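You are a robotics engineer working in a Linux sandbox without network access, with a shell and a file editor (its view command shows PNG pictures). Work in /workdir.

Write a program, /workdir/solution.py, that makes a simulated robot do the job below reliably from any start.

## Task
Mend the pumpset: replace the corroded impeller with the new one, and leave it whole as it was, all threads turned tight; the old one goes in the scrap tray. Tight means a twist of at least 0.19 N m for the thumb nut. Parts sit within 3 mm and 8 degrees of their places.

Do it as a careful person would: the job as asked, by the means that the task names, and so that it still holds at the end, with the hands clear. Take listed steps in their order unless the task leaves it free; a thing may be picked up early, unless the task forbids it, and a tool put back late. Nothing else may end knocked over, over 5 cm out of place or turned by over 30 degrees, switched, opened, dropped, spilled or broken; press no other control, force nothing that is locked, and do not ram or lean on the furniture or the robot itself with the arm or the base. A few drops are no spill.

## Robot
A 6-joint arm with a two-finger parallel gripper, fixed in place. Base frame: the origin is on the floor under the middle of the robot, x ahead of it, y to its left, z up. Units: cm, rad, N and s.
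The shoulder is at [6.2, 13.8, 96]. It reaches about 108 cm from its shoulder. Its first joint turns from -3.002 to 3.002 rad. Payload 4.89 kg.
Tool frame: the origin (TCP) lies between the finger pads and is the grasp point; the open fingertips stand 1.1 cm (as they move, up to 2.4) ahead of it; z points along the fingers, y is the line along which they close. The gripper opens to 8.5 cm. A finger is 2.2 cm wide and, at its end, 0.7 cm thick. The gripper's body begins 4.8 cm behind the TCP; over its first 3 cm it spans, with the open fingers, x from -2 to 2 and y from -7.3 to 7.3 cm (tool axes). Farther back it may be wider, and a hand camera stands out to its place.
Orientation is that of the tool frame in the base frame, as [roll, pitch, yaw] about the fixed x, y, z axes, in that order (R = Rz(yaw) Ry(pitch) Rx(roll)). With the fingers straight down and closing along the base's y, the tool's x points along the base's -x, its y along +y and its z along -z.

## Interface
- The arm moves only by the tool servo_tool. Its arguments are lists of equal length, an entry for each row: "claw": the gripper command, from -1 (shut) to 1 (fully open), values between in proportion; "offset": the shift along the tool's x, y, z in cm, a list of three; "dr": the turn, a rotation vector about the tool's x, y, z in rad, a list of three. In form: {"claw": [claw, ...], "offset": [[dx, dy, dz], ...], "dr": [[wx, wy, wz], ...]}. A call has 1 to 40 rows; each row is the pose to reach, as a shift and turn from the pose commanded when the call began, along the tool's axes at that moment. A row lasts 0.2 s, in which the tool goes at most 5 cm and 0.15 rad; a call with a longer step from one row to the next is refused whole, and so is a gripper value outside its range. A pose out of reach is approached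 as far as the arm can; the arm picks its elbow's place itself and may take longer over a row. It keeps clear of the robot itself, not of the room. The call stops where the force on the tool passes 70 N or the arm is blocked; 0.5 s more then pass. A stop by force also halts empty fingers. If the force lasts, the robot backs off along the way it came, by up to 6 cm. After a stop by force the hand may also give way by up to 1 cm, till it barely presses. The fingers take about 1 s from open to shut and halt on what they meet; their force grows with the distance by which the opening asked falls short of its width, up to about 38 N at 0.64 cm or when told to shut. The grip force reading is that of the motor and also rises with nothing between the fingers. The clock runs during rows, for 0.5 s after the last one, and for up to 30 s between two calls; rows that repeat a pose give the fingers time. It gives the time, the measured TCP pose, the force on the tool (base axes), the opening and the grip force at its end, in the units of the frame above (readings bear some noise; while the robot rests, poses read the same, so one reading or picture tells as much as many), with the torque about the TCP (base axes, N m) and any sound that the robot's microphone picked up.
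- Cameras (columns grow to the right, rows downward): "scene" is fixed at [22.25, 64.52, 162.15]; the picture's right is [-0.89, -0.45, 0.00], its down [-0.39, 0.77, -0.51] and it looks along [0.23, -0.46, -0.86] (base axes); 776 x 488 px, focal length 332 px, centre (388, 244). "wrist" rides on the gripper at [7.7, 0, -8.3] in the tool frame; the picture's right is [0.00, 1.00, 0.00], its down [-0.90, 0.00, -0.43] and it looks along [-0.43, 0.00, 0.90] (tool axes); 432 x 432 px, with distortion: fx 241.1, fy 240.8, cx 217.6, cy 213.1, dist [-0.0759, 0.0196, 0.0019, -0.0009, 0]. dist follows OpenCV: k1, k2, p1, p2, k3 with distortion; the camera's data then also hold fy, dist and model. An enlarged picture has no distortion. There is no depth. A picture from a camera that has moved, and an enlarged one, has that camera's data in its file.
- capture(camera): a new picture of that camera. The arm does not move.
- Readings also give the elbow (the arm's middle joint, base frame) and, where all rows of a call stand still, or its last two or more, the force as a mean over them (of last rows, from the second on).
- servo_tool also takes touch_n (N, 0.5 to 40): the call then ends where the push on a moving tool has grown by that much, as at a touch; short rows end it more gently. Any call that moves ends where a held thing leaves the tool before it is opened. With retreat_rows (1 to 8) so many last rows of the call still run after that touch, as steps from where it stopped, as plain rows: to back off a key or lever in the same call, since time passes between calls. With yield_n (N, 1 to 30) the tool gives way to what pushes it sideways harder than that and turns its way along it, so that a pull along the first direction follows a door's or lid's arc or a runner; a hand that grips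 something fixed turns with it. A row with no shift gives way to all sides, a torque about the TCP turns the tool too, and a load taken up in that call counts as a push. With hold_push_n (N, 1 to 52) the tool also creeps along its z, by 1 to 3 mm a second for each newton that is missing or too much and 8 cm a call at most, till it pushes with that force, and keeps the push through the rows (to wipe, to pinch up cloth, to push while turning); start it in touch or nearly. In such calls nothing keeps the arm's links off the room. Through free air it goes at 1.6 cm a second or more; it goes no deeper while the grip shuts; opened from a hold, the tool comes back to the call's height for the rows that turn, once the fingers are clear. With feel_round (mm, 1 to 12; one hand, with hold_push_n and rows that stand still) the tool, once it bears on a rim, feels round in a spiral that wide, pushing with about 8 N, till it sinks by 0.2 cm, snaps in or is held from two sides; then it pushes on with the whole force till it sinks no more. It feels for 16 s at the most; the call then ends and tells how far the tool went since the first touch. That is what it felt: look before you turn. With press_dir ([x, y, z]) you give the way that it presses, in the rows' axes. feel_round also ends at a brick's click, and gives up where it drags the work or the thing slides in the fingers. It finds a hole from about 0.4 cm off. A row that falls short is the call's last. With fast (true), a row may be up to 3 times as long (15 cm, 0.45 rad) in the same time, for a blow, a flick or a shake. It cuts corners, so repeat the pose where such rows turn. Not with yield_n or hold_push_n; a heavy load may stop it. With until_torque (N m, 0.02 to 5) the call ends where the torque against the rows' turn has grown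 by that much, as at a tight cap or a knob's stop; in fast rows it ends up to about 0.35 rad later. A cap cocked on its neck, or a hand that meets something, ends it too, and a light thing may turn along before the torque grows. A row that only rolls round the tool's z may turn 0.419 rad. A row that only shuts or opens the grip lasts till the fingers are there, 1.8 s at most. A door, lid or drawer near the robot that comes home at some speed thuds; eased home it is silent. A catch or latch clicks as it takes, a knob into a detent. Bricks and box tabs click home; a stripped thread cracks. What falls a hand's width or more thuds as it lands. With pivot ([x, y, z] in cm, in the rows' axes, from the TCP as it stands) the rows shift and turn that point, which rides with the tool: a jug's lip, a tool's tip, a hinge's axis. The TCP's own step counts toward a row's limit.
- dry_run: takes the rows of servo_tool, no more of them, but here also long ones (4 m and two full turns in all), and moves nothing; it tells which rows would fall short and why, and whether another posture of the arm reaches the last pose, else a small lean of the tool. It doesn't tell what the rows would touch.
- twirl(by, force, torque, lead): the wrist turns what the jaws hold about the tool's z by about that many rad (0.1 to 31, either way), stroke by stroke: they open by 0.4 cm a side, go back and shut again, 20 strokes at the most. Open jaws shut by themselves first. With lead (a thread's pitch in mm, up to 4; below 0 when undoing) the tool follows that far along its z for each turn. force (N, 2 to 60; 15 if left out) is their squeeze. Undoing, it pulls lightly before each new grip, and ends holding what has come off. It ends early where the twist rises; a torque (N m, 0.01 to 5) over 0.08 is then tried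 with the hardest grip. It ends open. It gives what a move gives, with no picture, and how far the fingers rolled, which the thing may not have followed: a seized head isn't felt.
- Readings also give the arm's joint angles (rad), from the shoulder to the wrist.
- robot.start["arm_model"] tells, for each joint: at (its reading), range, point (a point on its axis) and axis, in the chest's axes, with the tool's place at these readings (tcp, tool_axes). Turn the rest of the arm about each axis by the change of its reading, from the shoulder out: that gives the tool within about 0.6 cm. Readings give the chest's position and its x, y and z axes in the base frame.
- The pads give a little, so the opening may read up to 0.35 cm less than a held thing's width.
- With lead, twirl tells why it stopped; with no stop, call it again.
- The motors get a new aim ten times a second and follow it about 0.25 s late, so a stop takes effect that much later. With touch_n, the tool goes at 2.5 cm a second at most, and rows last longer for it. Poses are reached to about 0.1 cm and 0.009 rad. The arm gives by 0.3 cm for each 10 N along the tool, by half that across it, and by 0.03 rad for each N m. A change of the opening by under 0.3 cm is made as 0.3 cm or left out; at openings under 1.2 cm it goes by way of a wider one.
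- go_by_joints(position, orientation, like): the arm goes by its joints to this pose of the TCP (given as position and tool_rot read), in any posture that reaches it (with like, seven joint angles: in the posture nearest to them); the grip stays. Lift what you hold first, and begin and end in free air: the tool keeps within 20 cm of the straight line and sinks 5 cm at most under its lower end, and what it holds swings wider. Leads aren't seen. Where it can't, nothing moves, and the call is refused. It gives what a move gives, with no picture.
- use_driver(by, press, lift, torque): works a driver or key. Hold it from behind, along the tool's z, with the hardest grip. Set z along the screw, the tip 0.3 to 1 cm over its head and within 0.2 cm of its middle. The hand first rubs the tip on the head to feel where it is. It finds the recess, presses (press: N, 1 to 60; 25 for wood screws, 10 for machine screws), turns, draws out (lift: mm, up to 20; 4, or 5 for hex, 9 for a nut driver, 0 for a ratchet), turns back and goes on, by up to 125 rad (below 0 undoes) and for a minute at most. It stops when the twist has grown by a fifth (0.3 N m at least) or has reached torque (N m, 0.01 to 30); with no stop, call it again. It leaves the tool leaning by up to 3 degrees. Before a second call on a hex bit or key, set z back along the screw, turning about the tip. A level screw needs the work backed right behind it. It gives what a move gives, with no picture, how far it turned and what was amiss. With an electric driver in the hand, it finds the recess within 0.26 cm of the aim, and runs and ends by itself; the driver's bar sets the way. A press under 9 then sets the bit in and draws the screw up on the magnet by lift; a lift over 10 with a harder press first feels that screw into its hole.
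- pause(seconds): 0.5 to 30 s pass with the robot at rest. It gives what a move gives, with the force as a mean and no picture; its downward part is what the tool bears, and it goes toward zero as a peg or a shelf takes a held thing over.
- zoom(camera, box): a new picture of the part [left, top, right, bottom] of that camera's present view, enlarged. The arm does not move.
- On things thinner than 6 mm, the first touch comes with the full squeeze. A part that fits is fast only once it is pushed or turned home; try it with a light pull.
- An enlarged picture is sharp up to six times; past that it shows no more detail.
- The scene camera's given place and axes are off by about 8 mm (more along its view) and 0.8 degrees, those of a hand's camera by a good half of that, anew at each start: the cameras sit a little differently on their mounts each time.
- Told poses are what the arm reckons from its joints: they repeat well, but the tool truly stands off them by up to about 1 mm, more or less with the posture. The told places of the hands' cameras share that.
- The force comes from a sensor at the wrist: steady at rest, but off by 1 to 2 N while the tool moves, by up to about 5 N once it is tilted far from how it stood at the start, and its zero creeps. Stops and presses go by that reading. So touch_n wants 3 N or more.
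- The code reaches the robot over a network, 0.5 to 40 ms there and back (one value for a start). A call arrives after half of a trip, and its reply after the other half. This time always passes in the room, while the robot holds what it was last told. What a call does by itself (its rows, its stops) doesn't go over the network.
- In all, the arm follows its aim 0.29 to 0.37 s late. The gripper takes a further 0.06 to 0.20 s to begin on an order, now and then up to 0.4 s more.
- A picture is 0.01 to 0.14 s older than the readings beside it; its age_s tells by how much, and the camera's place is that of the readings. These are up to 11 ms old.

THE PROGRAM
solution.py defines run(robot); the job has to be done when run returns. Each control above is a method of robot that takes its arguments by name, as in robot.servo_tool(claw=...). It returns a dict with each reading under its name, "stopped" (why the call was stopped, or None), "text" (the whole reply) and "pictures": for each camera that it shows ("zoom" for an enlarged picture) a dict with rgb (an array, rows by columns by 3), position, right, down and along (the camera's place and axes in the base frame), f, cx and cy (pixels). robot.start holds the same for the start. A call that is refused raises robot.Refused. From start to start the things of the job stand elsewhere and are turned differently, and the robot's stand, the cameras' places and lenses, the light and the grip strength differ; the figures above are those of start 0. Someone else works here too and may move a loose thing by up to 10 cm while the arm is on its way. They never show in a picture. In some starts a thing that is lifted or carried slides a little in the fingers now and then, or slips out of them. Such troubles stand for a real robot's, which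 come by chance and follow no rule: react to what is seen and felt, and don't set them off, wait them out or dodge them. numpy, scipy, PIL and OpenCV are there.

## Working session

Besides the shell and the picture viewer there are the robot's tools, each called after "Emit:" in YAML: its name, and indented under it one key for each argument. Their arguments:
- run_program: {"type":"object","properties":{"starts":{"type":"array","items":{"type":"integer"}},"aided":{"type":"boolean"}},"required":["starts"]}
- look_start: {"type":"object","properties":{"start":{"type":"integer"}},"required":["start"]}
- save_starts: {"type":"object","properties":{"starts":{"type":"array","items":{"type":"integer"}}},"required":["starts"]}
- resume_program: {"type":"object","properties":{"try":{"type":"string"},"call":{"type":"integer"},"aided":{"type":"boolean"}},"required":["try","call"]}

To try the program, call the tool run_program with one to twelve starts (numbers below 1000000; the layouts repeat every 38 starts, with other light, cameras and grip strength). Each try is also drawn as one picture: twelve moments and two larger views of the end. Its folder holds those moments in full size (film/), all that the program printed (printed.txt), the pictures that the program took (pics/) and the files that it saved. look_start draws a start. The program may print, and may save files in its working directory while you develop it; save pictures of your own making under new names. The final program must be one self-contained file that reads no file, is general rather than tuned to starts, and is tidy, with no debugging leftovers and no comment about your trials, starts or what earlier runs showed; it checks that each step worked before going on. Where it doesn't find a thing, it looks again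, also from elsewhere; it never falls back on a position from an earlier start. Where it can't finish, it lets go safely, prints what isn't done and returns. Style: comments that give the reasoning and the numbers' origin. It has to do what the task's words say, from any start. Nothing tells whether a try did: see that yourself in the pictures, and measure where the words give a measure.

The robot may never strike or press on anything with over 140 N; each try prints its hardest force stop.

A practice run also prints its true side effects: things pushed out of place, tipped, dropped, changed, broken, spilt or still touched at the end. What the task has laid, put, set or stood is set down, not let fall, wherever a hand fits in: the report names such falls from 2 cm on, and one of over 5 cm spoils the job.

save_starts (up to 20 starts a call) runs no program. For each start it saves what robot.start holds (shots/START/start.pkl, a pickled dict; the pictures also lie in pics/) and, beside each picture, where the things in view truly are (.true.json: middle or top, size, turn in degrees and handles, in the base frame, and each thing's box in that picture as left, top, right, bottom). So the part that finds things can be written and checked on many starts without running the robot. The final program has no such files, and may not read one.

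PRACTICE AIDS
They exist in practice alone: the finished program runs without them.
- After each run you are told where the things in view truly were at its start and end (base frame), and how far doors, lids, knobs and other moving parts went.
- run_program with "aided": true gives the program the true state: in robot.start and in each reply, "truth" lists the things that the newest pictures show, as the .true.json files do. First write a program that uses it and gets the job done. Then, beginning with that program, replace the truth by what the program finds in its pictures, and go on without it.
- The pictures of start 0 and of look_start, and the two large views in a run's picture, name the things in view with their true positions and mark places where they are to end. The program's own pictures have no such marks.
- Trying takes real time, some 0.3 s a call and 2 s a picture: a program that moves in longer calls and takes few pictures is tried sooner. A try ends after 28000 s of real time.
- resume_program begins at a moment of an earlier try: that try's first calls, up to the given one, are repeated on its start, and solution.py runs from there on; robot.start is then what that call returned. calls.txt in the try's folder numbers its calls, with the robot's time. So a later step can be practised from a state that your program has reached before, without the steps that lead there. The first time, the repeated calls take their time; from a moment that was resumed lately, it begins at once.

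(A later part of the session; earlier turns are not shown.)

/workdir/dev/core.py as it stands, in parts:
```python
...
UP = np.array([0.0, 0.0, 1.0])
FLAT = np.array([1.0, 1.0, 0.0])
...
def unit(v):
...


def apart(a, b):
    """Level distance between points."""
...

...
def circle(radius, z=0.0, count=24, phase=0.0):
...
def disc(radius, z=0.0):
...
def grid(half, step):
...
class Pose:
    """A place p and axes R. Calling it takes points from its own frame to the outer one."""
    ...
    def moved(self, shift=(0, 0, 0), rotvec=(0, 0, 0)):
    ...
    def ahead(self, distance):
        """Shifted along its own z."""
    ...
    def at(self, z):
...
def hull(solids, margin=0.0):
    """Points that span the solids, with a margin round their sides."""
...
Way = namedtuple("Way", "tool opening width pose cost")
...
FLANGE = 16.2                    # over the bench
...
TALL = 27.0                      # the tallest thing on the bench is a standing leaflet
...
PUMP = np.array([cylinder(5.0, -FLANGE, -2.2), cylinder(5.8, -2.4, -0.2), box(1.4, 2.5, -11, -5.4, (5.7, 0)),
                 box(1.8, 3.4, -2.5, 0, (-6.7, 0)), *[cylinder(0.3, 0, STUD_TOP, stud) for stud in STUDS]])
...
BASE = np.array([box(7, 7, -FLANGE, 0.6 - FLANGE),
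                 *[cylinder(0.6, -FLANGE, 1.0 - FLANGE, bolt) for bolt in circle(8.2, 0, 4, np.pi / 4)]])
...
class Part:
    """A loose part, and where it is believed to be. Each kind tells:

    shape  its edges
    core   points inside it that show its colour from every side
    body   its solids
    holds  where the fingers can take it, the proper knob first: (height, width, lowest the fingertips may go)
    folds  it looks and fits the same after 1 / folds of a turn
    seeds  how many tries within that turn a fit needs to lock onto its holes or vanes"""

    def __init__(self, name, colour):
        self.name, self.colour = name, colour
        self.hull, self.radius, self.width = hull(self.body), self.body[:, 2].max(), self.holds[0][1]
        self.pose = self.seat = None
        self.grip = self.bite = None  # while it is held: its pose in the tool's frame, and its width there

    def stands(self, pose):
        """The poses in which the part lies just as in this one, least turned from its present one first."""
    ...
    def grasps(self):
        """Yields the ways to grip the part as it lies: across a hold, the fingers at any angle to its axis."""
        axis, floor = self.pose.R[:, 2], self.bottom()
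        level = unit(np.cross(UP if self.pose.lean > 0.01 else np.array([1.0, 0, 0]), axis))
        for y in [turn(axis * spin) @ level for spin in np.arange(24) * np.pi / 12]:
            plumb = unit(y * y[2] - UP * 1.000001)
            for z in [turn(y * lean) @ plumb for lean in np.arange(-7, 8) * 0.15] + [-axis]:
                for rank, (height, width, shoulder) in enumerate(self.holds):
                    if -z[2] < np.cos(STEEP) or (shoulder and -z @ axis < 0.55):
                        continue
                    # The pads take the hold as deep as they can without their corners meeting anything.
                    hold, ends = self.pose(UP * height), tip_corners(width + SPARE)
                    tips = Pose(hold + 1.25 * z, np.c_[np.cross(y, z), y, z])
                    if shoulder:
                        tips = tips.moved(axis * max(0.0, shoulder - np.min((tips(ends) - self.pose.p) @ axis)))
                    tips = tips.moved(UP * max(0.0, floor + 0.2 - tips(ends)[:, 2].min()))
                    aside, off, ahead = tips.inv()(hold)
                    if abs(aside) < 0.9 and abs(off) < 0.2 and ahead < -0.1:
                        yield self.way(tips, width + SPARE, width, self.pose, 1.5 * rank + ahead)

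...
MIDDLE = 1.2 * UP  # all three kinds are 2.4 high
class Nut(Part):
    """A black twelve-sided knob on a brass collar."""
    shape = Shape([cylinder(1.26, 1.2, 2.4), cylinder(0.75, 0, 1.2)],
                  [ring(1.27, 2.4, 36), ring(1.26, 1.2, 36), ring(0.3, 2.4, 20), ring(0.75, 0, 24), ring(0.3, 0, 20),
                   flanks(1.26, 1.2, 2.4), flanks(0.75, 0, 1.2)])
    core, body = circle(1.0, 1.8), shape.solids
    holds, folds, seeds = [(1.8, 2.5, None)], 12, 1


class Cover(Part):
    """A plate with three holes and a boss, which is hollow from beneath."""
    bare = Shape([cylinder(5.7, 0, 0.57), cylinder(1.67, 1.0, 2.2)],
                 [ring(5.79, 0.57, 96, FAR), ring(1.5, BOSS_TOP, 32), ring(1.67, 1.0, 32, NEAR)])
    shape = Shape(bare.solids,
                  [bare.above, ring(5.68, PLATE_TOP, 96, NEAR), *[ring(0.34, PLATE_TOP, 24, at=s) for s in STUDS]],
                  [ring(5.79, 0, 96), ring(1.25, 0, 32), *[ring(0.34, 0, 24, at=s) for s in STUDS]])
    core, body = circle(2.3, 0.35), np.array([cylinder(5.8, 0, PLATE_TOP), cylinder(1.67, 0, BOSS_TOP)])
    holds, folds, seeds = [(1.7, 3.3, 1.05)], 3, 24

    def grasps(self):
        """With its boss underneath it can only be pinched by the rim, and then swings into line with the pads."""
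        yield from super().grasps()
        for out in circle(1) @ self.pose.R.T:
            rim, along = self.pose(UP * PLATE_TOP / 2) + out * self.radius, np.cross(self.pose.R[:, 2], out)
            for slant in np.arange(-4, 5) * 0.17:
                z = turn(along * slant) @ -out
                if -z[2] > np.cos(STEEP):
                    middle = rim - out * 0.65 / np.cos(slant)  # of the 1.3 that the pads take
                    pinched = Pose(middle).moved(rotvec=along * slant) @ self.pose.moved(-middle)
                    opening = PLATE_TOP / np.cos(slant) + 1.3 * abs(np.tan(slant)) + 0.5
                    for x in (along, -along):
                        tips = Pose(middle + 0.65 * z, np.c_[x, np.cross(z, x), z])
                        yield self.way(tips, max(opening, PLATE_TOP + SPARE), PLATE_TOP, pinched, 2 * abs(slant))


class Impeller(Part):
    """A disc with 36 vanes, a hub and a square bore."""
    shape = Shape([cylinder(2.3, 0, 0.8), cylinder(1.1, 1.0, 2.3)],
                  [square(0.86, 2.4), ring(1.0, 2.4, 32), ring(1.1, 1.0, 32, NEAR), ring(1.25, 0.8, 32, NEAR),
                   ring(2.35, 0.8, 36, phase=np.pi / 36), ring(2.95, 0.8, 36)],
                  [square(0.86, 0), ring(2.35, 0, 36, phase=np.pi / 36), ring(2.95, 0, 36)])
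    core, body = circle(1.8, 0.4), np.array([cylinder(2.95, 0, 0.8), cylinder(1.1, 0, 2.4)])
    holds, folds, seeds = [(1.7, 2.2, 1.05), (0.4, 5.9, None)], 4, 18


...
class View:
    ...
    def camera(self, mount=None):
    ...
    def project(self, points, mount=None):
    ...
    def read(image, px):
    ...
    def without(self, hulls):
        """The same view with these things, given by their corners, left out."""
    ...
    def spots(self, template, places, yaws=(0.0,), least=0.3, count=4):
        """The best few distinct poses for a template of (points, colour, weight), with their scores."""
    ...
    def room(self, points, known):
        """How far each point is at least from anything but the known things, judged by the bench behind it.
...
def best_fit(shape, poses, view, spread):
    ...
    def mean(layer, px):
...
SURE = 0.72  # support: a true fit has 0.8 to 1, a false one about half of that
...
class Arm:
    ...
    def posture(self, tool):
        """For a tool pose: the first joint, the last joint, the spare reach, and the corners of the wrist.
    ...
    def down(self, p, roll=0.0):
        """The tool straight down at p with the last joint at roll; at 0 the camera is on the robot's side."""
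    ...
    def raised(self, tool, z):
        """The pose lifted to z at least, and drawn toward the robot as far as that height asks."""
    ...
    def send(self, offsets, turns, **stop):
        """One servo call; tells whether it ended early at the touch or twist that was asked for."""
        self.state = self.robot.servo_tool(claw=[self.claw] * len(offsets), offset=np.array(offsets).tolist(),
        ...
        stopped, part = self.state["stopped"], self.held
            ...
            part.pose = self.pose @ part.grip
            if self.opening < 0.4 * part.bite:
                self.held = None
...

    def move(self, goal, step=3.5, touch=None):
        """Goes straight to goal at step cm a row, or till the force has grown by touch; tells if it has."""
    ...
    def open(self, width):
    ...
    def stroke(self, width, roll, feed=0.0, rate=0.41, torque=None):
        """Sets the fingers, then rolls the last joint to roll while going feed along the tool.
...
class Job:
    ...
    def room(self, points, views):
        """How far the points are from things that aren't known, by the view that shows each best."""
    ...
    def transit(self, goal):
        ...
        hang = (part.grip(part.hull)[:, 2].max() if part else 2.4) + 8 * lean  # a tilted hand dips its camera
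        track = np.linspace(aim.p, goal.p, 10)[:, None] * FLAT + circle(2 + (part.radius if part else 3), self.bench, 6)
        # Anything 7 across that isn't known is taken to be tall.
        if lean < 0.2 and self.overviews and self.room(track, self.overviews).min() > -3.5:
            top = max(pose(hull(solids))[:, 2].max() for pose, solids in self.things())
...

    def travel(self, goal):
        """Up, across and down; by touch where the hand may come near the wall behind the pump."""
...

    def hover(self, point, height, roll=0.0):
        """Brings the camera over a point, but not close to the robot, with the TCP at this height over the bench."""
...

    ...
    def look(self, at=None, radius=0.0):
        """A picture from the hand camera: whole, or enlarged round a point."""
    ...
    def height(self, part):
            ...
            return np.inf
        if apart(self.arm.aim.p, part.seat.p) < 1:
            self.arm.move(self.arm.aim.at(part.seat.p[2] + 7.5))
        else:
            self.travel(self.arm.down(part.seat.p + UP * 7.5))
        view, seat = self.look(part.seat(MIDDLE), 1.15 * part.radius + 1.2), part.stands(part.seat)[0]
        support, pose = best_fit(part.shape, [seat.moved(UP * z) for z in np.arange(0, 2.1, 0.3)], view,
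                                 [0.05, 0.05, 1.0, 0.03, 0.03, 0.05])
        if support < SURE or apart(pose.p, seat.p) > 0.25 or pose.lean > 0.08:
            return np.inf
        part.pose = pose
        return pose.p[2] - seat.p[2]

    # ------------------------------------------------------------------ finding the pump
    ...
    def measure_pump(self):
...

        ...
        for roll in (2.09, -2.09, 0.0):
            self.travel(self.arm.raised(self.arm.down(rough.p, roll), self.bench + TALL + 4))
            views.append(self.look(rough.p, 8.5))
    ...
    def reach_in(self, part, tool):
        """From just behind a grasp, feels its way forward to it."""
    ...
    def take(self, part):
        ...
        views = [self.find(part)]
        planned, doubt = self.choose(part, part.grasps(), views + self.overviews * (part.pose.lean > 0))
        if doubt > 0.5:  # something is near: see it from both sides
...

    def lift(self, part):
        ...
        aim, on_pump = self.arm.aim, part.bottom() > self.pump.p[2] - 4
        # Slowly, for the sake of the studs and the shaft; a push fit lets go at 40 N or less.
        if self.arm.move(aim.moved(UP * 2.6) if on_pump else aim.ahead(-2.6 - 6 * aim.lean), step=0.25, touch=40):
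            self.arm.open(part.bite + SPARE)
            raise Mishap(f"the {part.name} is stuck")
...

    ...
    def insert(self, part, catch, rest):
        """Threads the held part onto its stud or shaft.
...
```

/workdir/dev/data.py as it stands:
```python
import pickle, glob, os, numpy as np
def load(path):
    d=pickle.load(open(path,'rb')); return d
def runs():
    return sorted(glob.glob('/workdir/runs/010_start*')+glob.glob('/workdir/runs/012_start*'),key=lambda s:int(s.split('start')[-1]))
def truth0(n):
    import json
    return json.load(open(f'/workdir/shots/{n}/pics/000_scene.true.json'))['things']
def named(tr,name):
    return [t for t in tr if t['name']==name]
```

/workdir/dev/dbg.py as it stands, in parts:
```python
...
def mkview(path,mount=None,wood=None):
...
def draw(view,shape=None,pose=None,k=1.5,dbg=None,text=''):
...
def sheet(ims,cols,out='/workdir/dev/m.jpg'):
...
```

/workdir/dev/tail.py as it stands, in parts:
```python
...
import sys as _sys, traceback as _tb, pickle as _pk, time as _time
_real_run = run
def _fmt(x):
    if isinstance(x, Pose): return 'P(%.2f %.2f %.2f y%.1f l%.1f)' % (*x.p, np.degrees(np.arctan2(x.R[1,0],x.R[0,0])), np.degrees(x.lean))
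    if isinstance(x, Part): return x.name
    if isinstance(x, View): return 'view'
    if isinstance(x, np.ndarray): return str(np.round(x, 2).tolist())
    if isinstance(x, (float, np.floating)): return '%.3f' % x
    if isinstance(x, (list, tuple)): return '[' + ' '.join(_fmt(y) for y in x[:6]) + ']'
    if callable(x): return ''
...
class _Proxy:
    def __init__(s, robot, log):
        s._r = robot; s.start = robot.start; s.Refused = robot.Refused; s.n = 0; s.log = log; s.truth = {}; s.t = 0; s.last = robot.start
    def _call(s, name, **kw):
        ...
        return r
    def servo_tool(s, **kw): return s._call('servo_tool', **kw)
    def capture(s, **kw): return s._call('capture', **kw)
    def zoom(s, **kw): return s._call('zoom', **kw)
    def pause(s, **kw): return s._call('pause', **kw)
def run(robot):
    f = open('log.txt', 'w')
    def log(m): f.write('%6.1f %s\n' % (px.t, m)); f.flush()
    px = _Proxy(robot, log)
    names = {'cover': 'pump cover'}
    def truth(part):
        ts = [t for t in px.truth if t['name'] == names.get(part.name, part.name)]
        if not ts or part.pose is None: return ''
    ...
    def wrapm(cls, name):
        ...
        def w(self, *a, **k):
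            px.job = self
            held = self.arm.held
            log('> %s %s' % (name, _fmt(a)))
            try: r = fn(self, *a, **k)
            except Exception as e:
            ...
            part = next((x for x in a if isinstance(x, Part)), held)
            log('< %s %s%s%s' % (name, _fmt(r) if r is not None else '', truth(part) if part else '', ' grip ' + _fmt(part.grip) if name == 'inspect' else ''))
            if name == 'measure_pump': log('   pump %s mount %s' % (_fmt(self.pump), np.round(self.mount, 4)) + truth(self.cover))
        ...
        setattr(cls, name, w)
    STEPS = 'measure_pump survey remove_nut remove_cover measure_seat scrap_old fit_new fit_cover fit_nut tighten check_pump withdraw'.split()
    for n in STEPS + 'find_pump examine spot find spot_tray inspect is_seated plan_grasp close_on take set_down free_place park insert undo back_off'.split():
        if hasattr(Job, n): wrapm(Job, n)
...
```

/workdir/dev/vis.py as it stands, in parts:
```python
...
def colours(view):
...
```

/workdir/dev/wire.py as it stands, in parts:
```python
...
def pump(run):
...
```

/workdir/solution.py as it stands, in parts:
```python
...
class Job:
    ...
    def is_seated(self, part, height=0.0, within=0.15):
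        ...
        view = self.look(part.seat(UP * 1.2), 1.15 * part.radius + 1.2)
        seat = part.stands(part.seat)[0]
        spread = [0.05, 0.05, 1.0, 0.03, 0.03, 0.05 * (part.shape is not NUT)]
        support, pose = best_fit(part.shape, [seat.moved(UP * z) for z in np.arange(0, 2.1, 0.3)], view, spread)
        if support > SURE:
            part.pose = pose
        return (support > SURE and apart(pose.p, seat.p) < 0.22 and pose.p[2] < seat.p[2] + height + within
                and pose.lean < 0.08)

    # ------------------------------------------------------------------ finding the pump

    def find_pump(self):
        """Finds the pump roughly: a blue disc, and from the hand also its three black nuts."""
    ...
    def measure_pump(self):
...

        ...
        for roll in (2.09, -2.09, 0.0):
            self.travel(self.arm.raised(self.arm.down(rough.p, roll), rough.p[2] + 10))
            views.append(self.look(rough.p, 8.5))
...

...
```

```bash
            self.arm.move(self.arm.aim.moved(unit(out) * under), touch=10)

    def release(self):
        self.arm.open(self.arm.held.bite + SPARE)
        self.arm.move(self.arm.aim.ahead(-2.6 - 6 * self.arm.aim.lean), step=1.0)

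    def set_down(self, part, point):
        """Lowers the held part till it stands on the surface at point, and only then lets go."""
        way, _ = self.choose(part, part.releases(self.arm.aim, point), self.overviews)
        self.travel(way.tool.moved(UP * 3.8))  # over any loose thing, also if the part has slid
        touched = self.arm.move(way.tool.moved(-UP * 1.5), step=0.2, touch=4)
        slack = 0.4 if self.inspect() and way.tool.lean < 0.5 else 1.6
        if not touched or abs(part.bottom() - point[2]) > slack:
            raise Mishap(f"the {part.name} didn't come down on a bare surface")
        self.release()

    def free_place(self, part):
        """A patch of bare bench, with room for the fingers, as near as may be to the pump's front."""
        front = self.pump(np.array([17, 0, -FLANGE])) + self.random.uniform(-2, 2, 3) * FLAT * max(0, self.retry - 1)
        places = front + grid(28, 1.0)
        # The gripper's body has to clear the pump, too.
        room = np.min([self.room(places, self.overviews), apart(places, self.pump.p) - 12,
                       *[gaps(pose.inv()(places + UP), solids) for pose, solids in self.things()]], 0)
        good = (room > max(part.radius + 2.5, 5.0)) & (np.abs(apart(places, self.arm.shoulder) - 57) < 27)
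        if not good.any():
            raise Mishap(f"there is no free place for the {part.name}")
        return places[good][apart(places[good], front).argmin()]

    def park(self, part):
        self.take(part)
        try:
            self.set_down(part, self.free_place(part))
        except Mishap:
            if self.arm.held:  # the bench isn't as it was mapped
                self.back_off()
                self.overviews = [view for _, view in zip(range(2), self.look_around())]
            raise

    def fetch(self, part):
        """Takes a part so that it hangs straight by its knob; till then it is set down, more upright each time."""
        for _ in range(5):
            self.take(part)
            if part.bite == part.width and self.inspect() and -part.grip.R[2, 2] > np.cos(0.08):
                return
            self.park(part)
        raise Mishap(f"the {part.name} can't be taken straight")

    def tool_for(self, part, pose):
        """The tool pose that puts the held part at pose, turning it as little as the arm allows."""
        for stand in part.stands(pose):
            tool = stand @ part.grip.inv()
            if self.arm.reaches(tool) and self.clearance([tool], part.width + SPARE, part) > -0.3:
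                return tool
        raise Mishap(f"the hand can't bring the {part.name} to its place")

    def insert(self, part, catch, rest):
        """Threads the held part onto its stud or shaft.

        catch and rest are the heights over its seat at which it would ride on the tip, and at which it comes
        to rest when it is on. If it rides, it is tried again a little to each side."""
        self.travel(self.tool_for(part, part.seat).moved(UP * (catch + 1.5)))
        for nudge in [np.zeros(3), np.zeros(3), *circle(0.15, 0, 6)]:
            if not self.inspect():
                break
            tool = self.tool_for(part, part.seat.moved(nudge))
            self.arm.settle(tool.moved(UP * (catch + 0.4)))
            self.arm.move(tool.moved(UP * (rest - 0.6)), step=0.12, touch=5)
            if self.inspect() and part.pose.p[2] < part.seat.p[2] + catch - 0.3:
                return
            self.arm.move(self.arm.aim.at(tool.p[2] + catch + 1.0), step=0.4)
        raise Mishap(f"the {part.name} doesn't go on")

    def press(self, part, force):
        """Pushes the held part down to its seat, lets go and looks whether it is there.

        The aim lies lower by what the arm gives, 0.3 for 10 N, and by what the knob may slide in the pads."""
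        self.arm.move(self.arm.aim.moved(-UP * (part.pose.p[2] - part.seat.p[2] + 0.3 + 0.06 * force)), 0.1, force)
        self.release()
        if self.height(part) > 0.15:
            raise Mishap(f"the {part.name} isn't home")

    # ------------------------------------------------------------------ the nuts

    def onto_nut(self, nut, height):
        """Brings the open fingers round a nut that is height over its seat; the roll axis is the stud's."""
        tool = self.arm.down(nut.seat.p + UP * (height + 0.55 + tip_length(nut.width)))
        self.arm.open(nut.width + SPARE)
        if apart(self.arm.aim.p, tool.p) > 1:
            self.travel(tool.ahead(-2.6))
        self.reach_in(nut, tool)

    def off_nut(self, nut):
        self.arm.open(nut.width + SPARE)
        self.arm.move(self.arm.aim.ahead(-2.6), step=1.0)

    def undo(self, nut, height):
        """Unscrews a nut stroke by stroke, rising with its thread, till a light pull lifts it."""
        self.onto_nut(nut, height)
        for risen in height + STROKE * np.arange(1, 15):
            self.arm.stroke(nut.width + SPARE, SWING)
            self.arm.stroke(0.0, -SWING, -STROKE)
            self.check_grip(nut, nut.width)
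            if risen > THREAD:
                here, nut.pose = self.arm.aim, nut.seat.moved(UP * min(risen, THREAD + 0.1))
                self.arm.hold(nut, nut.width)
                if not self.arm.move(here.moved(UP * 1.2), step=0.15, touch=6):
                    return
                self.arm.held = None
                self.arm.move(here, step=0.3)
        raise Mishap("a nut doesn't come off")

    def run_down(self, nut, height):
        """Screws a nut down its stud till it is snug."""
        self.onto_nut(nut, height)
        for left in height - STROKE * np.arange(12):
            self.arm.stroke(nut.width + SPARE, -SWING)
            # A stop comes 0.3 s late and the twist grows by 1 N m a radian, so the last turn goes slowly.
            snug = self.arm.stroke(0.0, SWING, np.clip(left, 0, STROKE), 0.41 if left > 1.8 * STROKE else 0.14, 0.1)
            self.check_grip(nut, nut.width)
            if snug:
                break
        self.off_nut(nut)

    def twist(self):
        """The twist that the tool exerts, clockwise from above; the sensor tells what comes back."""
        return self.arm.state["moment"][2]

    def tighten(self, nut):
        """Turns a snug nut on in small steps till the wrist, at rest, reads the full twist."""
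        self.onto_nut(nut, 0.0)
        for _ in range(4):
            self.arm.stroke(nut.width + SPARE, -1.0)
            zero = self.twist()
            self.arm.shut()
            self.check_grip(nut, nut.width)
            while self.arm.posture(self.arm.aim)[1] < 2.4:
                missing = TIGHT - (self.twist() - zero)
                if missing <= 0:
                    self.off_nut(nut)
                    return
                self.arm.move(self.arm.aim.spun(min(0.7 * missing + 0.03, 0.25)))
        raise Mishap("a nut doesn't get tight")

    # ------------------------------------------------------------------ the steps

    def remove_nut(self, nut):
        height = self.height(nut)
        if height < THREAD + 0.3:
            self.undo(nut, height)
        self.park(nut)

    def measure_seat(self):
        """The old impeller shows where the new one has to sit, and how the shaft's square is turned."""
        old = self.old
        self.arm.open(8.5)
        for roll in (0.0, 1.5, -1.5):
            self.travel(self.arm.down(self.pump.p + UP * 6.5, roll))
            old.pose = self.pump.moved(-UP)  # it lies 1 below the flange
            if self.track(old) and apart(old.pose.p, self.pump.p) < 0.25:
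                old.seat = self.new.seat = Pose(self.pump.at(old.pose.p[2]).p, old.pose.level().R)
                return
        raise Mishap("the old impeller can't be seen in the pump")

    def scrap_old(self):
        old = self.old
        self.fetch(old)
        if not any(map(self.spot_tray, self.look_around(self.tray))):
            raise Mishap("the scrap tray is nowhere to be seen")
        # The tray's floor leaves 1.9 to spare all round; half of that is spent on an easier reach.
        self.set_down(old, self.tray.p + unit((self.arm.shoulder - self.tray.p) * FLAT))
        self.arm.open(8.5)
        self.spot_tray(self.find(old))
        if np.any(np.abs(self.tray.inv()(old.pose.p)) > TRAY + [-2.5, -2.5, 1.0]):
            raise Mishap("the old impeller isn't in the tray")

    def fit_new(self):
        self.fetch(self.new)
        self.insert(self.new, SHAFT_TOP, 1.0)
        self.press(self.new, 38)  # twice what the fit takes

    def fit_cover(self):
        self.fetch(self.cover)
        self.insert(self.cover, STUD_TOP, 0.0)
        self.press(self.cover, 12)

    def fit_nut(self, nut):
        """Sets a nut on its stud, unless it is there already, and runs it down."""
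        height = self.height(nut)
        if height > THREAD + 0.3:
            self.fetch(nut)
            self.insert(nut, STUD_TOP - PLATE_TOP, THREAD)
            self.release()
            height = self.height(nut)
        if height > THREAD + 0.3:
            raise Mishap("a nut doesn't sit on its stud")
        self.run_down(nut, height)
        if self.height(nut) > 0.15:
            raise Mishap("a nut doesn't run down its thread")

    def check_pump(self):
        self.arm.open(8.5)
        self.hover(self.pump.p, 28)
        support, pose = fit(CLOSED_PUMP, self.pump, [self.look(self.pump.p, 8.5)], [0.1, 0.1, 0.1, 0, 0, 0.02])
        if support < SURE or np.linalg.norm(pose.p - self.pump.p) > 0.25:
            raise Mishap("the pump doesn't look as it did")

    # ------------------------------------------------------------------ the whole

    def steps(self):
        nuts = list(enumerate(self.nuts, 1))
        return [("find the pump", self.measure_pump),
                ("find the new impeller and the scrap tray", self.survey),
                *[(f"take off nut {k}", self.remove_nut, nut) for k, nut in nuts],
                ("take off the cover", self.park, self.cover),
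                ("measure the impeller's seat", self.measure_seat),
                ("put the old impeller in the scrap tray", self.scrap_old),
                ("press the new impeller home", self.fit_new),
                ("put the cover back", self.fit_cover),
                *[(f"run on nut {k}", self.fit_nut, nut) for k, nut in nuts],
                *[(f"tighten nut {k}", self.tighten, nut) for k, nut in nuts],
                ("check the closed pump", self.check_pump)]

    def back_off(self):
        """After a mishap: lets go of anything not known to be held, and draws the hand back a little."""
        arm = self.arm
        if not arm.held and arm.claw == -1 and arm.opening > 0.3:
            arm.open(arm.opening + SPARE)
        if arm.aim.p[2] < self.bench + FLANGE + 6:
            arm.move(arm.aim.moved(UP * 3) if arm.held else arm.aim.ahead(-3 - 6 * arm.aim.lean), step=0.5, touch=30)

    def attempt(self, name, action, *what):
        """Does a step, again after any trouble; tells whether it got done."""
        for self.retry in range(TRIES):
            try:
                if self.retry:
                    self.back_off()
                action(*what)
                return True
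            except (Mishap, self.robot.Refused, ArithmeticError, IndexError, ValueError, cv2.error) as trouble:
                print(f"{name}: {trouble}")
        return False

    def withdraw(self):
        """Sets down whatever is still held and takes the hand up out of the way."""
        self.back_off()
        if self.arm.held:
            self.park(self.arm.held)
        self.arm.move(self.arm.raised(self.arm.aim, self.bench + TALL + 6))


def run(robot):
    job = Job(robot)
    steps = job.steps()
    while steps and job.attempt(*steps[0]):
        steps.pop(0)
    job.attempt("withdraw", job.withdraw)
    print("Not done: " + "; ".join(step[0] for step in steps) if steps else "The pumpset is mended.")
E
cat dev/head.py dev/rest.py > dev/core.py; rm dev/head.py dev/rest.py; awk 'length>120{print FILENAME": "FNR}' dev/core.py; python3 -m pyflakes dev/core.py; wc -l dev/core.py; python3 dev/t_col.py | grep -A6 -E 'new imp'
```

```text
1296 dev/core.py
new impeller 380 [0.    0.75  0.921 0.988 1.   ]
   0.00 False 014_start1/v115.pkl [22. 19. 18.] [0.71 0.14 4.78]
   0.00 False 015_start14/v041_scene.pkl [211. 142.  99.] [0.45 0.11 5.18]
   0.39 True 015_start25/v017_hov.pkl [226. 231. 234.] [0.48 0.12 5.15]
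   0.75 False 014_start19/v007.pkl [134.  94.  17.] [0.5  0.11 4.91]
   0.81 False 014_start20/v009.pkl [217. 179.  92.] [0.66 0.09 4.95]
   0.85 True 015_start10/v001_side.pkl [149. 115.  47.] [0.48 0.1  4.92]
python3.13: No module named pyflakes
```

```bash
cd /workdir; python3 - <<'E'
s=open('dev/core.py').read()
def rep(a,b):
    global s
    assert s.count(a)==1,(a,s.count(a))
    s=s.replace(a,b)
rep('''                if not self.arm.move(here.moved(UP * 1.2), step=0.15, touch=6):
                    return
''','''                if not self.arm.move(here.moved(UP * 1.2), step=0.15, touch=6):
                    self.arm.stroke(0.0, 0.0)
                    return
''')
rep("views + self.overviews * (part.pose.lean > 0))","views)")
rep('''        track = np.linspace(aim.p, goal.p, 10)[:, None] * FLAT + circle(2 + (part.radius if part else 3), self.bench, 6)
''','''        swath = np.linspace(aim.p, goal.p, 10)[:, None] * FLAT + circle(2 + (part.radius if part else 3), self.bench, 6)
''')
rep("self.room(track, self.overviews)","self.room(swath, self.overviews)")
rep("self.arm.down(rough.p, roll), self.bench + TALL + 4))","self.arm.down(rough.p, roll), rough.p[2] + 10))")
rep('''        if apart(self.arm.aim.p, part.seat.p) < 1:
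            self.arm.move(self.arm.aim.at(part.seat.p[2] + 7.5))
        else:
            self.travel(self.arm.down(part.seat.p + UP * 7.5))
        view, seat = self.look(part.seat(MIDDLE), 1.15 * part.radius + 1.2), part.stands(part.seat)[0]
        support, pose = best_fit(part.shape, [seat.moved(UP * z) for z in np.arange(0, 2.1, 0.3)], view,
                                 [0.05, 0.05, 1.0, 0.03, 0.03, 0.05])
        if support < SURE or apart(pose.p, seat.p) > 0.25 or pose.lean > 0.08:
            return np.inf
        part.pose = pose
        return pose.p[2] - seat.p[2]
''','''        seat = part.stands(part.seat)[0]
        for roll in (0.0, 1.4, -1.4):
            self.go_over(self.arm.raised(self.arm.down(seat.p, roll), seat.p[2] + 7.5))
            view = self.look(seat(MIDDLE), 1.15 * part.radius + 1.2)
            support, pose = best_fit(part.shape, [seat.moved(UP * z) for z in np.arange(0, 2.1, 0.3)], view,
                                     [0.05, 0.05, 1.0, 0.03, 0.03, 0.05])
            if support > SURE and apart(pose.p, seat.p) < 0.25 and pose.lean < 0.08:
                part.pose = pose
                return pose.p[2] - seat.p[2]
        return np.inf
''')
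rep('''    def hover(self, point, height, roll=0.0):''','''    def go_over(self, goal):
        """Goes to a pose just over the pump's parts; straight, if the hand is over that one already."""
        if apart(self.arm.aim.p, goal.p) < 1 and self.arm.aim.lean < 0.1:
            self.arm.move(goal)
        else:
            self.travel(goal)

    def hover(self, point, height, roll=0.0):''')
rep('''        if apart(self.arm.aim.p, tool.p) > 1:
            self.travel(tool.ahead(-2.6))
        self.reach_in(nut, tool)
''','''        self.go_over(tool.ahead(-2.6))
        self.reach_in(nut, tool)
''')
rep('''        # Slowly, for the sake of the studs and the shaft; a push fit lets go at 40 N or less.
        if self.arm.move(aim.moved(UP * 2.6) if on_pump else aim.ahead(-2.6 - 6 * aim.lean), step=0.25, touch=40):
''','''        goal = aim.moved(UP * 2.6) if on_pump else aim.ahead(-2.6 - 6 * aim.lean)
        if self.arm.move(goal, step=0.25, touch=part.pull):  # slowly, for the sake of the studs and the shaft
''')
rep('''    folds  it looks''','''    pull   the most force that lifting it may take
    folds  it looks''')
rep("holds, folds, seeds = [(1.8, 2.5, None)], 12, 1","holds, pull, folds, seeds = [(1.8, 2.5, None)], 10, 12, 1")
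rep("holds, folds, seeds = [(1.7, 3.3, 1.05)], 3, 24","holds, pull, folds, seeds = [(1.7, 3.3, 1.05)], 25, 3, 24")
rep("holds, folds, seeds = [(1.7, 2.2, 1.05), (0.4, 5.9, None)], 4, 18","holds, pull, folds, seeds = [(1.7, 2.2, 1.05), (0.4, 5.9, None)], 40, 4, 18")
rep("if self.opening < 0.4 * part.bite:","if self.opening < max(0.4 * part.bite, part.bite - 1.2):")
rep("unit(y * y[2] - UP * 1.000001)","unit(y * y[2] - UP)")
open('dev/core.py','w').write(s)

t=open('dev/tail.py').read()
t=t.replace("    if isinstance(x, View): return 'view'\n","    if isinstance(x, View): return 'view'\n    if isinstance(x, Way): return 'Way(%s w%.1f c%.2f roll %.2f skew %.0f)' % (_fmt(x.tool), x.width, x.cost, _J[0].arm.posture(x.tool)[1], np.degrees(np.arccos(np.clip(-x.tool.R[:,2] @ x.pose.R[:,2],-1,1))))\n    if hasattr(x, '__next__'): return ''\n")
t=t.replace("_real_run = run\n","_real_run = run\n_J = [None]\nINJECT = 0\n")
t=t.replace("np.degrees(x.lean))","np.degrees(np.arccos(np.clip(x.R[2,2] if x.lean > 0.5 and False else abs(x.R[2,2]),-1,1))) * np.sign(x.R[2,2]))")
t=t.replace("px.job = self\n","px.job = _J[0] = self\n")
t=t.replace("'measure_pump survey remove_nut remove_cover measure_seat","'measure_pump survey remove_nut measure_seat")
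t=t.replace("'find_pump examine spot find spot_tray inspect is_seated plan_grasp close_on take set_down free_place park insert undo back_off'","'find_pump track spot find spot_tray inspect height choose reach_in take lift fetch set_down free_place park insert press undo run_down back_off transit'")
t=t.replace("""    def servo_tool(s, **kw): return s._call('servo_tool', **kw)
""","""    def servo_tool(s, **kw):
        off = np.array(kw['offset']); part = s.job.arm.held
        if INJECT and part and s.drops < INJECT and 'touch_n' not in kw and len(off) >= 6 and np.linalg.norm(off[-1][:2]) > 6 and part.bite == part.width:
            pts = s.job.arm.aim(off); d = apart(pts, s.job.pump.p); ks = [k for k in range(len(off) - 2) if 1 < d[k] < 11]
            if ks and s.rng.random() < 0.4:
                k = int(s.rng.choice(ks)); s.drops += 1; w = (part.bite + 0.6) / 4.25 - 1
                n = k + 1; kw = dict(claw=[-1] * n + [w] * 3 + [-1] * 3, offset=kw['offset'][:n] + [kw['offset'][k]] * 6, dr=kw['dr'][:n] + [kw['dr'][k]] * 6)
                s.log(' ! INJECT drop %s at r=%.1f' % (part.name, d[k]))
                r = dict(s._call('servo_tool', **kw)); r['stopped'] = 'injected'; return r
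        return s._call('servo_tool', **kw)
""")
t=t.replace("s.t = 0; s.last","s.t = 0; s.drops = 0; s.rng = np.random.default_rng(int(robot.start['pictures']['scene']['rgb'].sum()) % 100000); s.last")
t=t.replace("            log('> %s %s' % (name, _fmt(a)))\n","            if name != 'transit': log('> %s %s' % (name, _fmt(a)))\n")
t=t.replace("            log('< %s %s%s%s'","            if name == 'transit':\n                log('   # transit %.1f %s' % (r, held.name if held else '')); return r\n            log('< %s %s%s%s'")
open('dev/tail.py','w').write(t)
E
cat > dev/build.sh <<'E'
#!/bin/sh
# build.sh debug [n] | clean
cd /workdir
if [ "$1" = clean ]; then cp dev/core.py solution.py; else cat dev/core.py dev/tail.py | sed "s/^INJECT = 0/INJECT = ${2:-0}/" > solution.py; fi
python3 -c "import ast;ast.parse(open('/workdir/solution.py').read())" && wc -l solution.py
awk 'length>120{print "long line "FNR}' dev/core.py
E
sh dev/build.sh debug
cat > dev/t_spot.py <<'E'
import sys; sys.path.insert(0,'dev')
from dbg import *
import glob, pickle
# whole-view candidates and tray
K={'thumb nut':(Nut,'black'),'pump cover':(Cover,'blue'),'corroded impeller':(Impeller,'green'),'new impeller':(Impeller,'brass')}
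res={k:[] for k in K}
for run in sorted(glob.glob('runs/015_start*')):
    p,R,m=pickle.load(open(run+'/pump.pkl','rb')); pump=Pose(p,R); bench=p[2]-FLANGE
    for f in sorted(glob.glob(run+'/v*_hov.pkl')+glob.glob(run+'/v*_over.pkl')):
        v=mkview(f); plain=v.without([pump(hull(PUMP[:2])),pump(hull(BASE))])
        for nm,(cls,col) in K.items():
            part=cls(nm,col); ts=[np.array(t['centre']) for t in v.truth or [] if t['name']==nm and 70<t['centre'][2]<80 and apart(np.array(t['centre']),p)>11]
            ts=[(c,t) for c in ts for t in v.truth if np.allclose(t.get('centre',0),c) and plain.read(plain.seen,plain.project(c+circle(part.radius))).mean()>.9]
            if not ts: continue
            around=circle(part.radius+1.0)
            template=[(disc(part.radius),col,1.0),(around,col,-.5),(around,'wood',.3)]
            places=v.camera().p*FLAT+UP*bench+MIDDLE+grid(45,0.3+part.radius/12)
            sp=plain.spots(template,places,least=0.3,count=8)
            for c,t in ts:
                hit=[(i,s,apart(q.p,c)) for i,(s,q) in enumerate(sp) if apart(q.p,c)<2+.2*part.radius]
                res[nm].append((hit[0] if hit else (9,0,9))+(f[9:],t['tilt'],sum(s>.5 for s,_ in sp)))
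for k,o in res.items():
    print(k,len(o),'score',np.percentile([x[1] for x in o],[0,5,20,50]) if o else '', 'err',np.percentile([x[2] for x in o],[50,90,97]) if o else '','n>0.5',np.mean([x[5] for x in o]))
    for x in o:
        if x[0]>3 or x[1]<.55 or x[2]>1.0+(k=='pump cover'): print('   ',x[0],'%.2f %.2f'%x[1:3],*x[3:])
E
python3 dev/t_spot.py
```

```text
1388 solution.py
thumb nut 159 score [0. 0. 0. 0.] err [9. 9. 9.] n>0.5 8.0
    9 0.00 9.00 start0/v005_over.pkl 67 8
    9 0.00 9.00 start0/v006_hov.pkl 67 8
    9 0.00 9.00 start0/v009_hov.pkl 67 8
    9 0.00 9.00 start0/v012_hov.pkl 67 8
    9 0.00 9.00 start0/v015_over.pkl 90 8
    9 0.00 9.00 start0/v016_hov.pkl 90 8
    6 0.78 0.22 start0/v016_hov.pkl 90 8
    7 0.73 0.65 start0/v019_hov.pkl 90 8
    9 0.00 9.00 start0/v022_hov.pkl 90 8
    9 0.00 9.00 start0/v022_hov.pkl 90 8
    9 0.00 9.00 start0/v025_over.pkl 90 8
    9 0.00 9.00 start0/v025_over.pkl 90 8
    4 0.98 0.24 start0/v026_hov.pkl 90 8
    9 0.00 9.00 start0/v026_hov.pkl 90 8
    5 0.96 0.28 start0/v026_hov.pkl 90 8
    5 0.89 0.46 start0/v028_hov.pkl 90 8
    9 0.00 9.00 start0/v028_hov.pkl 90 8
    9 0.00 9.00 start0/v030_hov.pkl 90 8
    9 0.00 9.00 start0/v032_over.pkl 90 8
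    9 0.00 9.00 start0/v032_over.pkl 90 8
    9 0.00 9.00 start10/v005_over.pkl 180 8
    9 0.00 9.00 start10/v006_hov.pkl 180 8
    9 0.00 9.00 start10/v009_hov.pkl 180 8
    9 0.00 9.00 start10/v012_hov.pkl 180 8
    9 0.00 9.00 start10/v015_over.pkl 180 8
    9 0.00 9.00 start10/v016_hov.pkl 180 8
    9 0.00 9.00 start10/v016_hov.pkl 180 8
    9 0.00 9.00 start10/v019_hov.pkl 180 8
    9 0.00 9.00 start10/v022_hov.pkl 180 8
    9 0.00 9.00 start10/v025_over.pkl 180 8
    9 0.00 9.00 start10/v025_over.pkl 180 8
    9 0.00 9.00 start10/v026_hov.pkl 180 8
    9 0.00 9.00 start10/v029_hov.pkl 180 8
    9 0.00 9.00 start10/v032_hov.pkl 180 8
    9 0.00 9.00 start10/v035_over.pkl 180 8
    9 0.00 9.00 start10/v035_over.pkl 180 8
    9 0.00 9.00 start10/v036_over.pkl 180 8
    9 0.00 9.00 start10/v036_over.pkl 180 8
    9 0.00 9.00 start10/v037_over.pkl 180 8
    9 0.00 9.00 start10/v037_over.pkl 180 8
    9 0.00 9.00 start10/v041_hov.pkl 180 8
    9 0.00 9.00 start10/v041_hov.pkl 180 8
    9 0.00 9.00 start10/v044_hov.pkl 180 8
    9 0.00 9.00 start10/v044_hov.pkl 180 8
    9 0.00 9.00 start12/v008_over.pkl 90 8
    9 0.00 9.00 start12/v008_over.pkl 180 8
    4 0.78 0.57 start12/v009_hov.pkl 90 8
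    9 0.00 9.00 start12/v009_hov.pkl 180 8
    9 0.00 9.00 start12/v012_hov.pkl 90 8
    9 0.00 9.00 start12/v012_hov.pkl 180 8
    9 0.00 9.00 start12/v015_hov.pkl 90 8
    9 0.00 9.00 start12/v015_hov.pkl 180 8
    9 0.00 9.00 start12/v018_over.pkl 90 8
    9 0.00 9.00 start12/v018_over.pkl 180 8
    9 0.00 9.00 start12/v024_over.pkl 90 8
    9 0.00 9.00 start12/v024_over.pkl 180 8
    9 0.00 9.00 start12/v025_hov.pkl 90 8
    9 0.00 9.00 start12/v025_hov.pkl 180 8
    9 0.00 9.00 start12/v027_hov.pkl 90 8
    9 0.00 9.00 start12/v029_hov.pkl 90 8
    9 0.00 9.00 start14/v005_over.pkl 180 8
    9 0.00 9.00 start14/v006_hov.pkl 180 8
    9 0.00 9.00 start14/v009_hov.pkl 180 8
    9 0.00 9.00 start14/v012_hov.pkl 180 8
    9 0.00 9.00 start14/v015_over.pkl 180 8
    9 0.00 9.00 start14/v016_hov.pkl 180 8
    9 0.00 9.00 start14/v022_over.pkl 180 8
    9 0.00 9.00 start14/v023_over.pkl 180 8
    9 0.00 9.00 start14/v024_hov.pkl 180 8
    9 0.00 9.00 start14/v027_hov.pkl 180 8
    9 0.00 9.00 start14/v033_over.pkl 180 8
    9 0.00 9.00 start14/v034_hov.pkl 180 8
    9 0.00 9.00 start14/v038_hov.pkl 180 8
    9 0.00 9.00 start14/v040_over.pkl 180 8
    9 0.00 9.00 start16/v005_over.pkl 180 8
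    9 0.00 9.00 start16/v006_hov.pkl 180 8
    9 0.00 9.00 start16/v009_hov.pkl 180 8
    9 0.00 9.00 start16/v012_hov.pkl 180 8
    9 0.00 9.00 start16/v015_over.pkl 180 8
    9 0.00 9.00 start16/v022_over.pkl 180 8
    9 0.00 9.00 start16/v022_over.pkl 180 8
    9 0.00 9.00 start16/v023_hov.pkl 180 8
    9 0.00 9.00 start16/v026_hov.pkl 180 8
    9 0.00 9.00 start16/v026_hov.pkl 180 8
    9 0.00 9.00 start16/v029_hov.pkl 180 8
    9 0.00 9.00 start16/v032_over.pkl 180 8
    9 0.00 9.00 start16/v032_over.pkl 180 8
    9 0.00 9.00 start16/v033_hov.pkl 180 8
    9 0.00 9.00 start16/v035_hov.pkl 180 8
    9 0.00 9.00 start16/v035_hov.pkl 180 8
    9 0.00 9.00 start16/v037_hov.pkl 180 8
    9 0.00 9.00 start16/v039_over.pkl 180 8
    9 0.00 9.00 start16/v039_over.pkl 180 8
    9 0.00 9.00 start16/v040_over.pkl 180 8
    9 0.00 9.00 start16/v040_over.pkl 180 8
    9 0.00 9.00 start16/v041_hov.pkl 180 8
    9 0.00 9.00 start16/v044_hov.pkl 180 8
    9 0.00 9.00 start16/v047_hov.pkl 180 8
    9 0.00 9.00 start16/v047_hov.pkl 180 8
    9 0.00 9.00 start2/v006_hov.pkl 90 8
    9 0.00 9.00 start2/v009_hov.pkl 90 8
    9 0.00 9.00 start2/v012_hov.pkl 90 8
    9 0.00 9.00 start25/v006_over.pkl 180 8
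    9 0.00 9.00 start25/v007_hov.pkl 180 8
    9 0.00 9.00 start25/v007_hov.pkl 180 8
    9 0.00 9.00 start25/v010_hov.pkl 180 8
    9 0.00 9.00 start25/v010_hov.pkl 180 8
    9 0.00 9.00 start25/v013_hov.pkl 180 8
    9 0.00 9.00 start25/v013_hov.pkl 180 8
    9 0.00 9.00 start25/v016_over.pkl 180 8
    9 0.00 9.00 start25/v016_over.pkl 180 8
    9 0.00 9.00 start25/v017_hov.pkl 180 8
    9 0.00 9.00 start25/v019_hov.pkl 180 8
    9 0.00 9.00 start25/v021_hov.pkl 180 8
    9 0.00 9.00 start25/v021_hov.pkl 180 8
    9 0.00 9.00 start25/v023_over.pkl 180 8
    9 0.00 9.00 start25/v023_over.pkl 180 8
    9 0.00 9.00 start5/v005_over.pkl 67 8
    7 0.82 0.33 start5/v009_hov.pkl 67 8
    6 0.76 0.34 start5/v012_hov.pkl 67 8
    9 0.00 9.00 start5/v015_over.pkl 180 8
    9 0.00 9.00 start5/v015_over.pkl 67 8
    9 0.00 9.00 start5/v016_hov.pkl 180 8
    9 0.00 9.00 start5/v019_hov.pkl 180 8
    9 0.00 9.00 start5/v022_hov.pkl 180 8
    9 0.00 9.00 start7/v005_over.pkl 90 8
    4 0.70 1.17 start7/v006_hov.pkl 90 8
    9 0.00 9.00 start7/v009_hov.pkl 90 8
    9 0.00 9.00 start7/v012_hov.pkl 90 8
    9 0.00 9.00 start7/v015_over.pkl 90 8
    9 0.00 9.00 start7/v018_hov.pkl 90 8
    9 0.00 9.00 start7/v022_over.pkl 90 8
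    9 0.00 9.00 start7/v022_over.pkl 90 8
    6 0.75 0.58 start7/v023_hov.pkl 90 8
    3 0.76 1.23 start7/v023_hov.pkl 90 8
    9 0.00 9.00 start7/v026_hov.pkl 90 8
    9 0.00 9.00 start7/v026_hov.pkl 90 8
    9 0.00 9.00 start7/v029_hov.pkl 90 8
    9 0.00 9.00 start7/v029_hov.pkl 90 8
    9 0.00 9.00 start7/v032_over.pkl 90 8
    9 0.00 9.00 start7/v032_over.pkl 90 8
    9 0.00 9.00 start7/v033_hov.pkl 90 8
    9 0.00 9.00 start7/v036_hov.pkl 90 8
    4 0.96 0.22 start7/v039_hov.pkl 90 8
    9 0.00 9.00 start7/v039_hov.pkl 90 8
    9 0.00 9.00 start7/v042_over.pkl 90 8
    9 0.00 9.00 start7/v042_over.pkl 90 8
    9 0.00 9.00 start7/v043_hov.pkl 90 8
    9 0.00 9.00 start7/v046_hov.pkl 90 8
    5 0.94 0.36 start7/v049_hov.pkl 90 8
    9 0.00 9.00 start7/v049_hov.pkl 90 8
pump cover 24 score [0.    1.217 1.256 1.299] err [0.272 0.673 3.315] n>0.5 1.5
    9 0.00 9.00 start10/v044_hov.pkl 0 4
corroded impeller 4 score [1.002 1.004 1.012 1.093] err [0.464 1.09  1.272] n>0.5 1.0
    0 1.00 1.35 start7/v049_hov.pkl 139 1
new impeller 83 score [0.    0.424 1.176 1.293] err [0.408 1.061 9.   ] n>0.5 3.2048192771084336
    9 0.00 9.00 start13/v012_hov.pkl 0 8
    0 1.21 1.51 start14/v027_hov.pkl 0 4
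    0 1.28 1.07 start5/v022_hov.pkl 0 8
    0 1.30 1.01 start7/v026_hov.pkl 0 1
    1 0.51 1.90 start7/v032_over.pkl 0 2
    6 0.42 0.06 start7/v033_hov.pkl 0 0
    0 0.51 1.67 start7/v036_hov.pkl 0 1
    9 0.00 9.00 start7/v042_over.pkl 0 2
    9 0.00 9.00 start7/v043_hov.pkl 0 1
    9 0.00 9.00 start7/v046_hov.pkl 0 1
    1 0.46 2.14 start7/v049_hov.pkl 0 1
```

```bash
cd /workdir; cat > /tmp/b.py <<'E'
import sys; sys.path.insert(0,'dev')
from dbg import *
import pickle
ims=[];ms=[]
for f in 'start0/v005_over start10/v006_hov start12/v009_hov start7/v043_hov'.split():
    run='runs/015_'+f.split('/')[0]
    p,R,m=pickle.load(open(run+'/pump.pkl','rb')); pump=Pose(p,R); bench=p[2]-FLANGE
    v=mkview('runs/015_'+f+'.pkl'); plain=v.without([pump(hull(PUMP[:2])),pump(hull(BASE))]); part=Nut('n','black')
    around=circle(part.radius+1.0)
    template=[(disc(part.radius),'black',1.0),(around,'black',-.5),(around,'wood',.3)]
    places=v.camera().p*FLAT+UP*bench+MIDDLE+grid(45,0.3+part.radius/12)
    im=draw(plain,k=1.0)
    for s,q in plain.spots(template,places,least=0.3,count=8):
        u=tuple(v.project(q.p).astype(int).tolist()); cv2.circle(im,u,9,(0,255,0)); cv2.putText(im,'%.2f'%s,u,0,.4,(0,0,255))
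    ims.append(im); ms.append((np.dstack([v.colours['black']]*2+[np.maximum(v.colours['black'],v.colours['wood']*.4)])*255).astype(np.uint8))
sheet(ims+ms,4)
E
python3 /tmp/b.py
```

```text
(no output)
```

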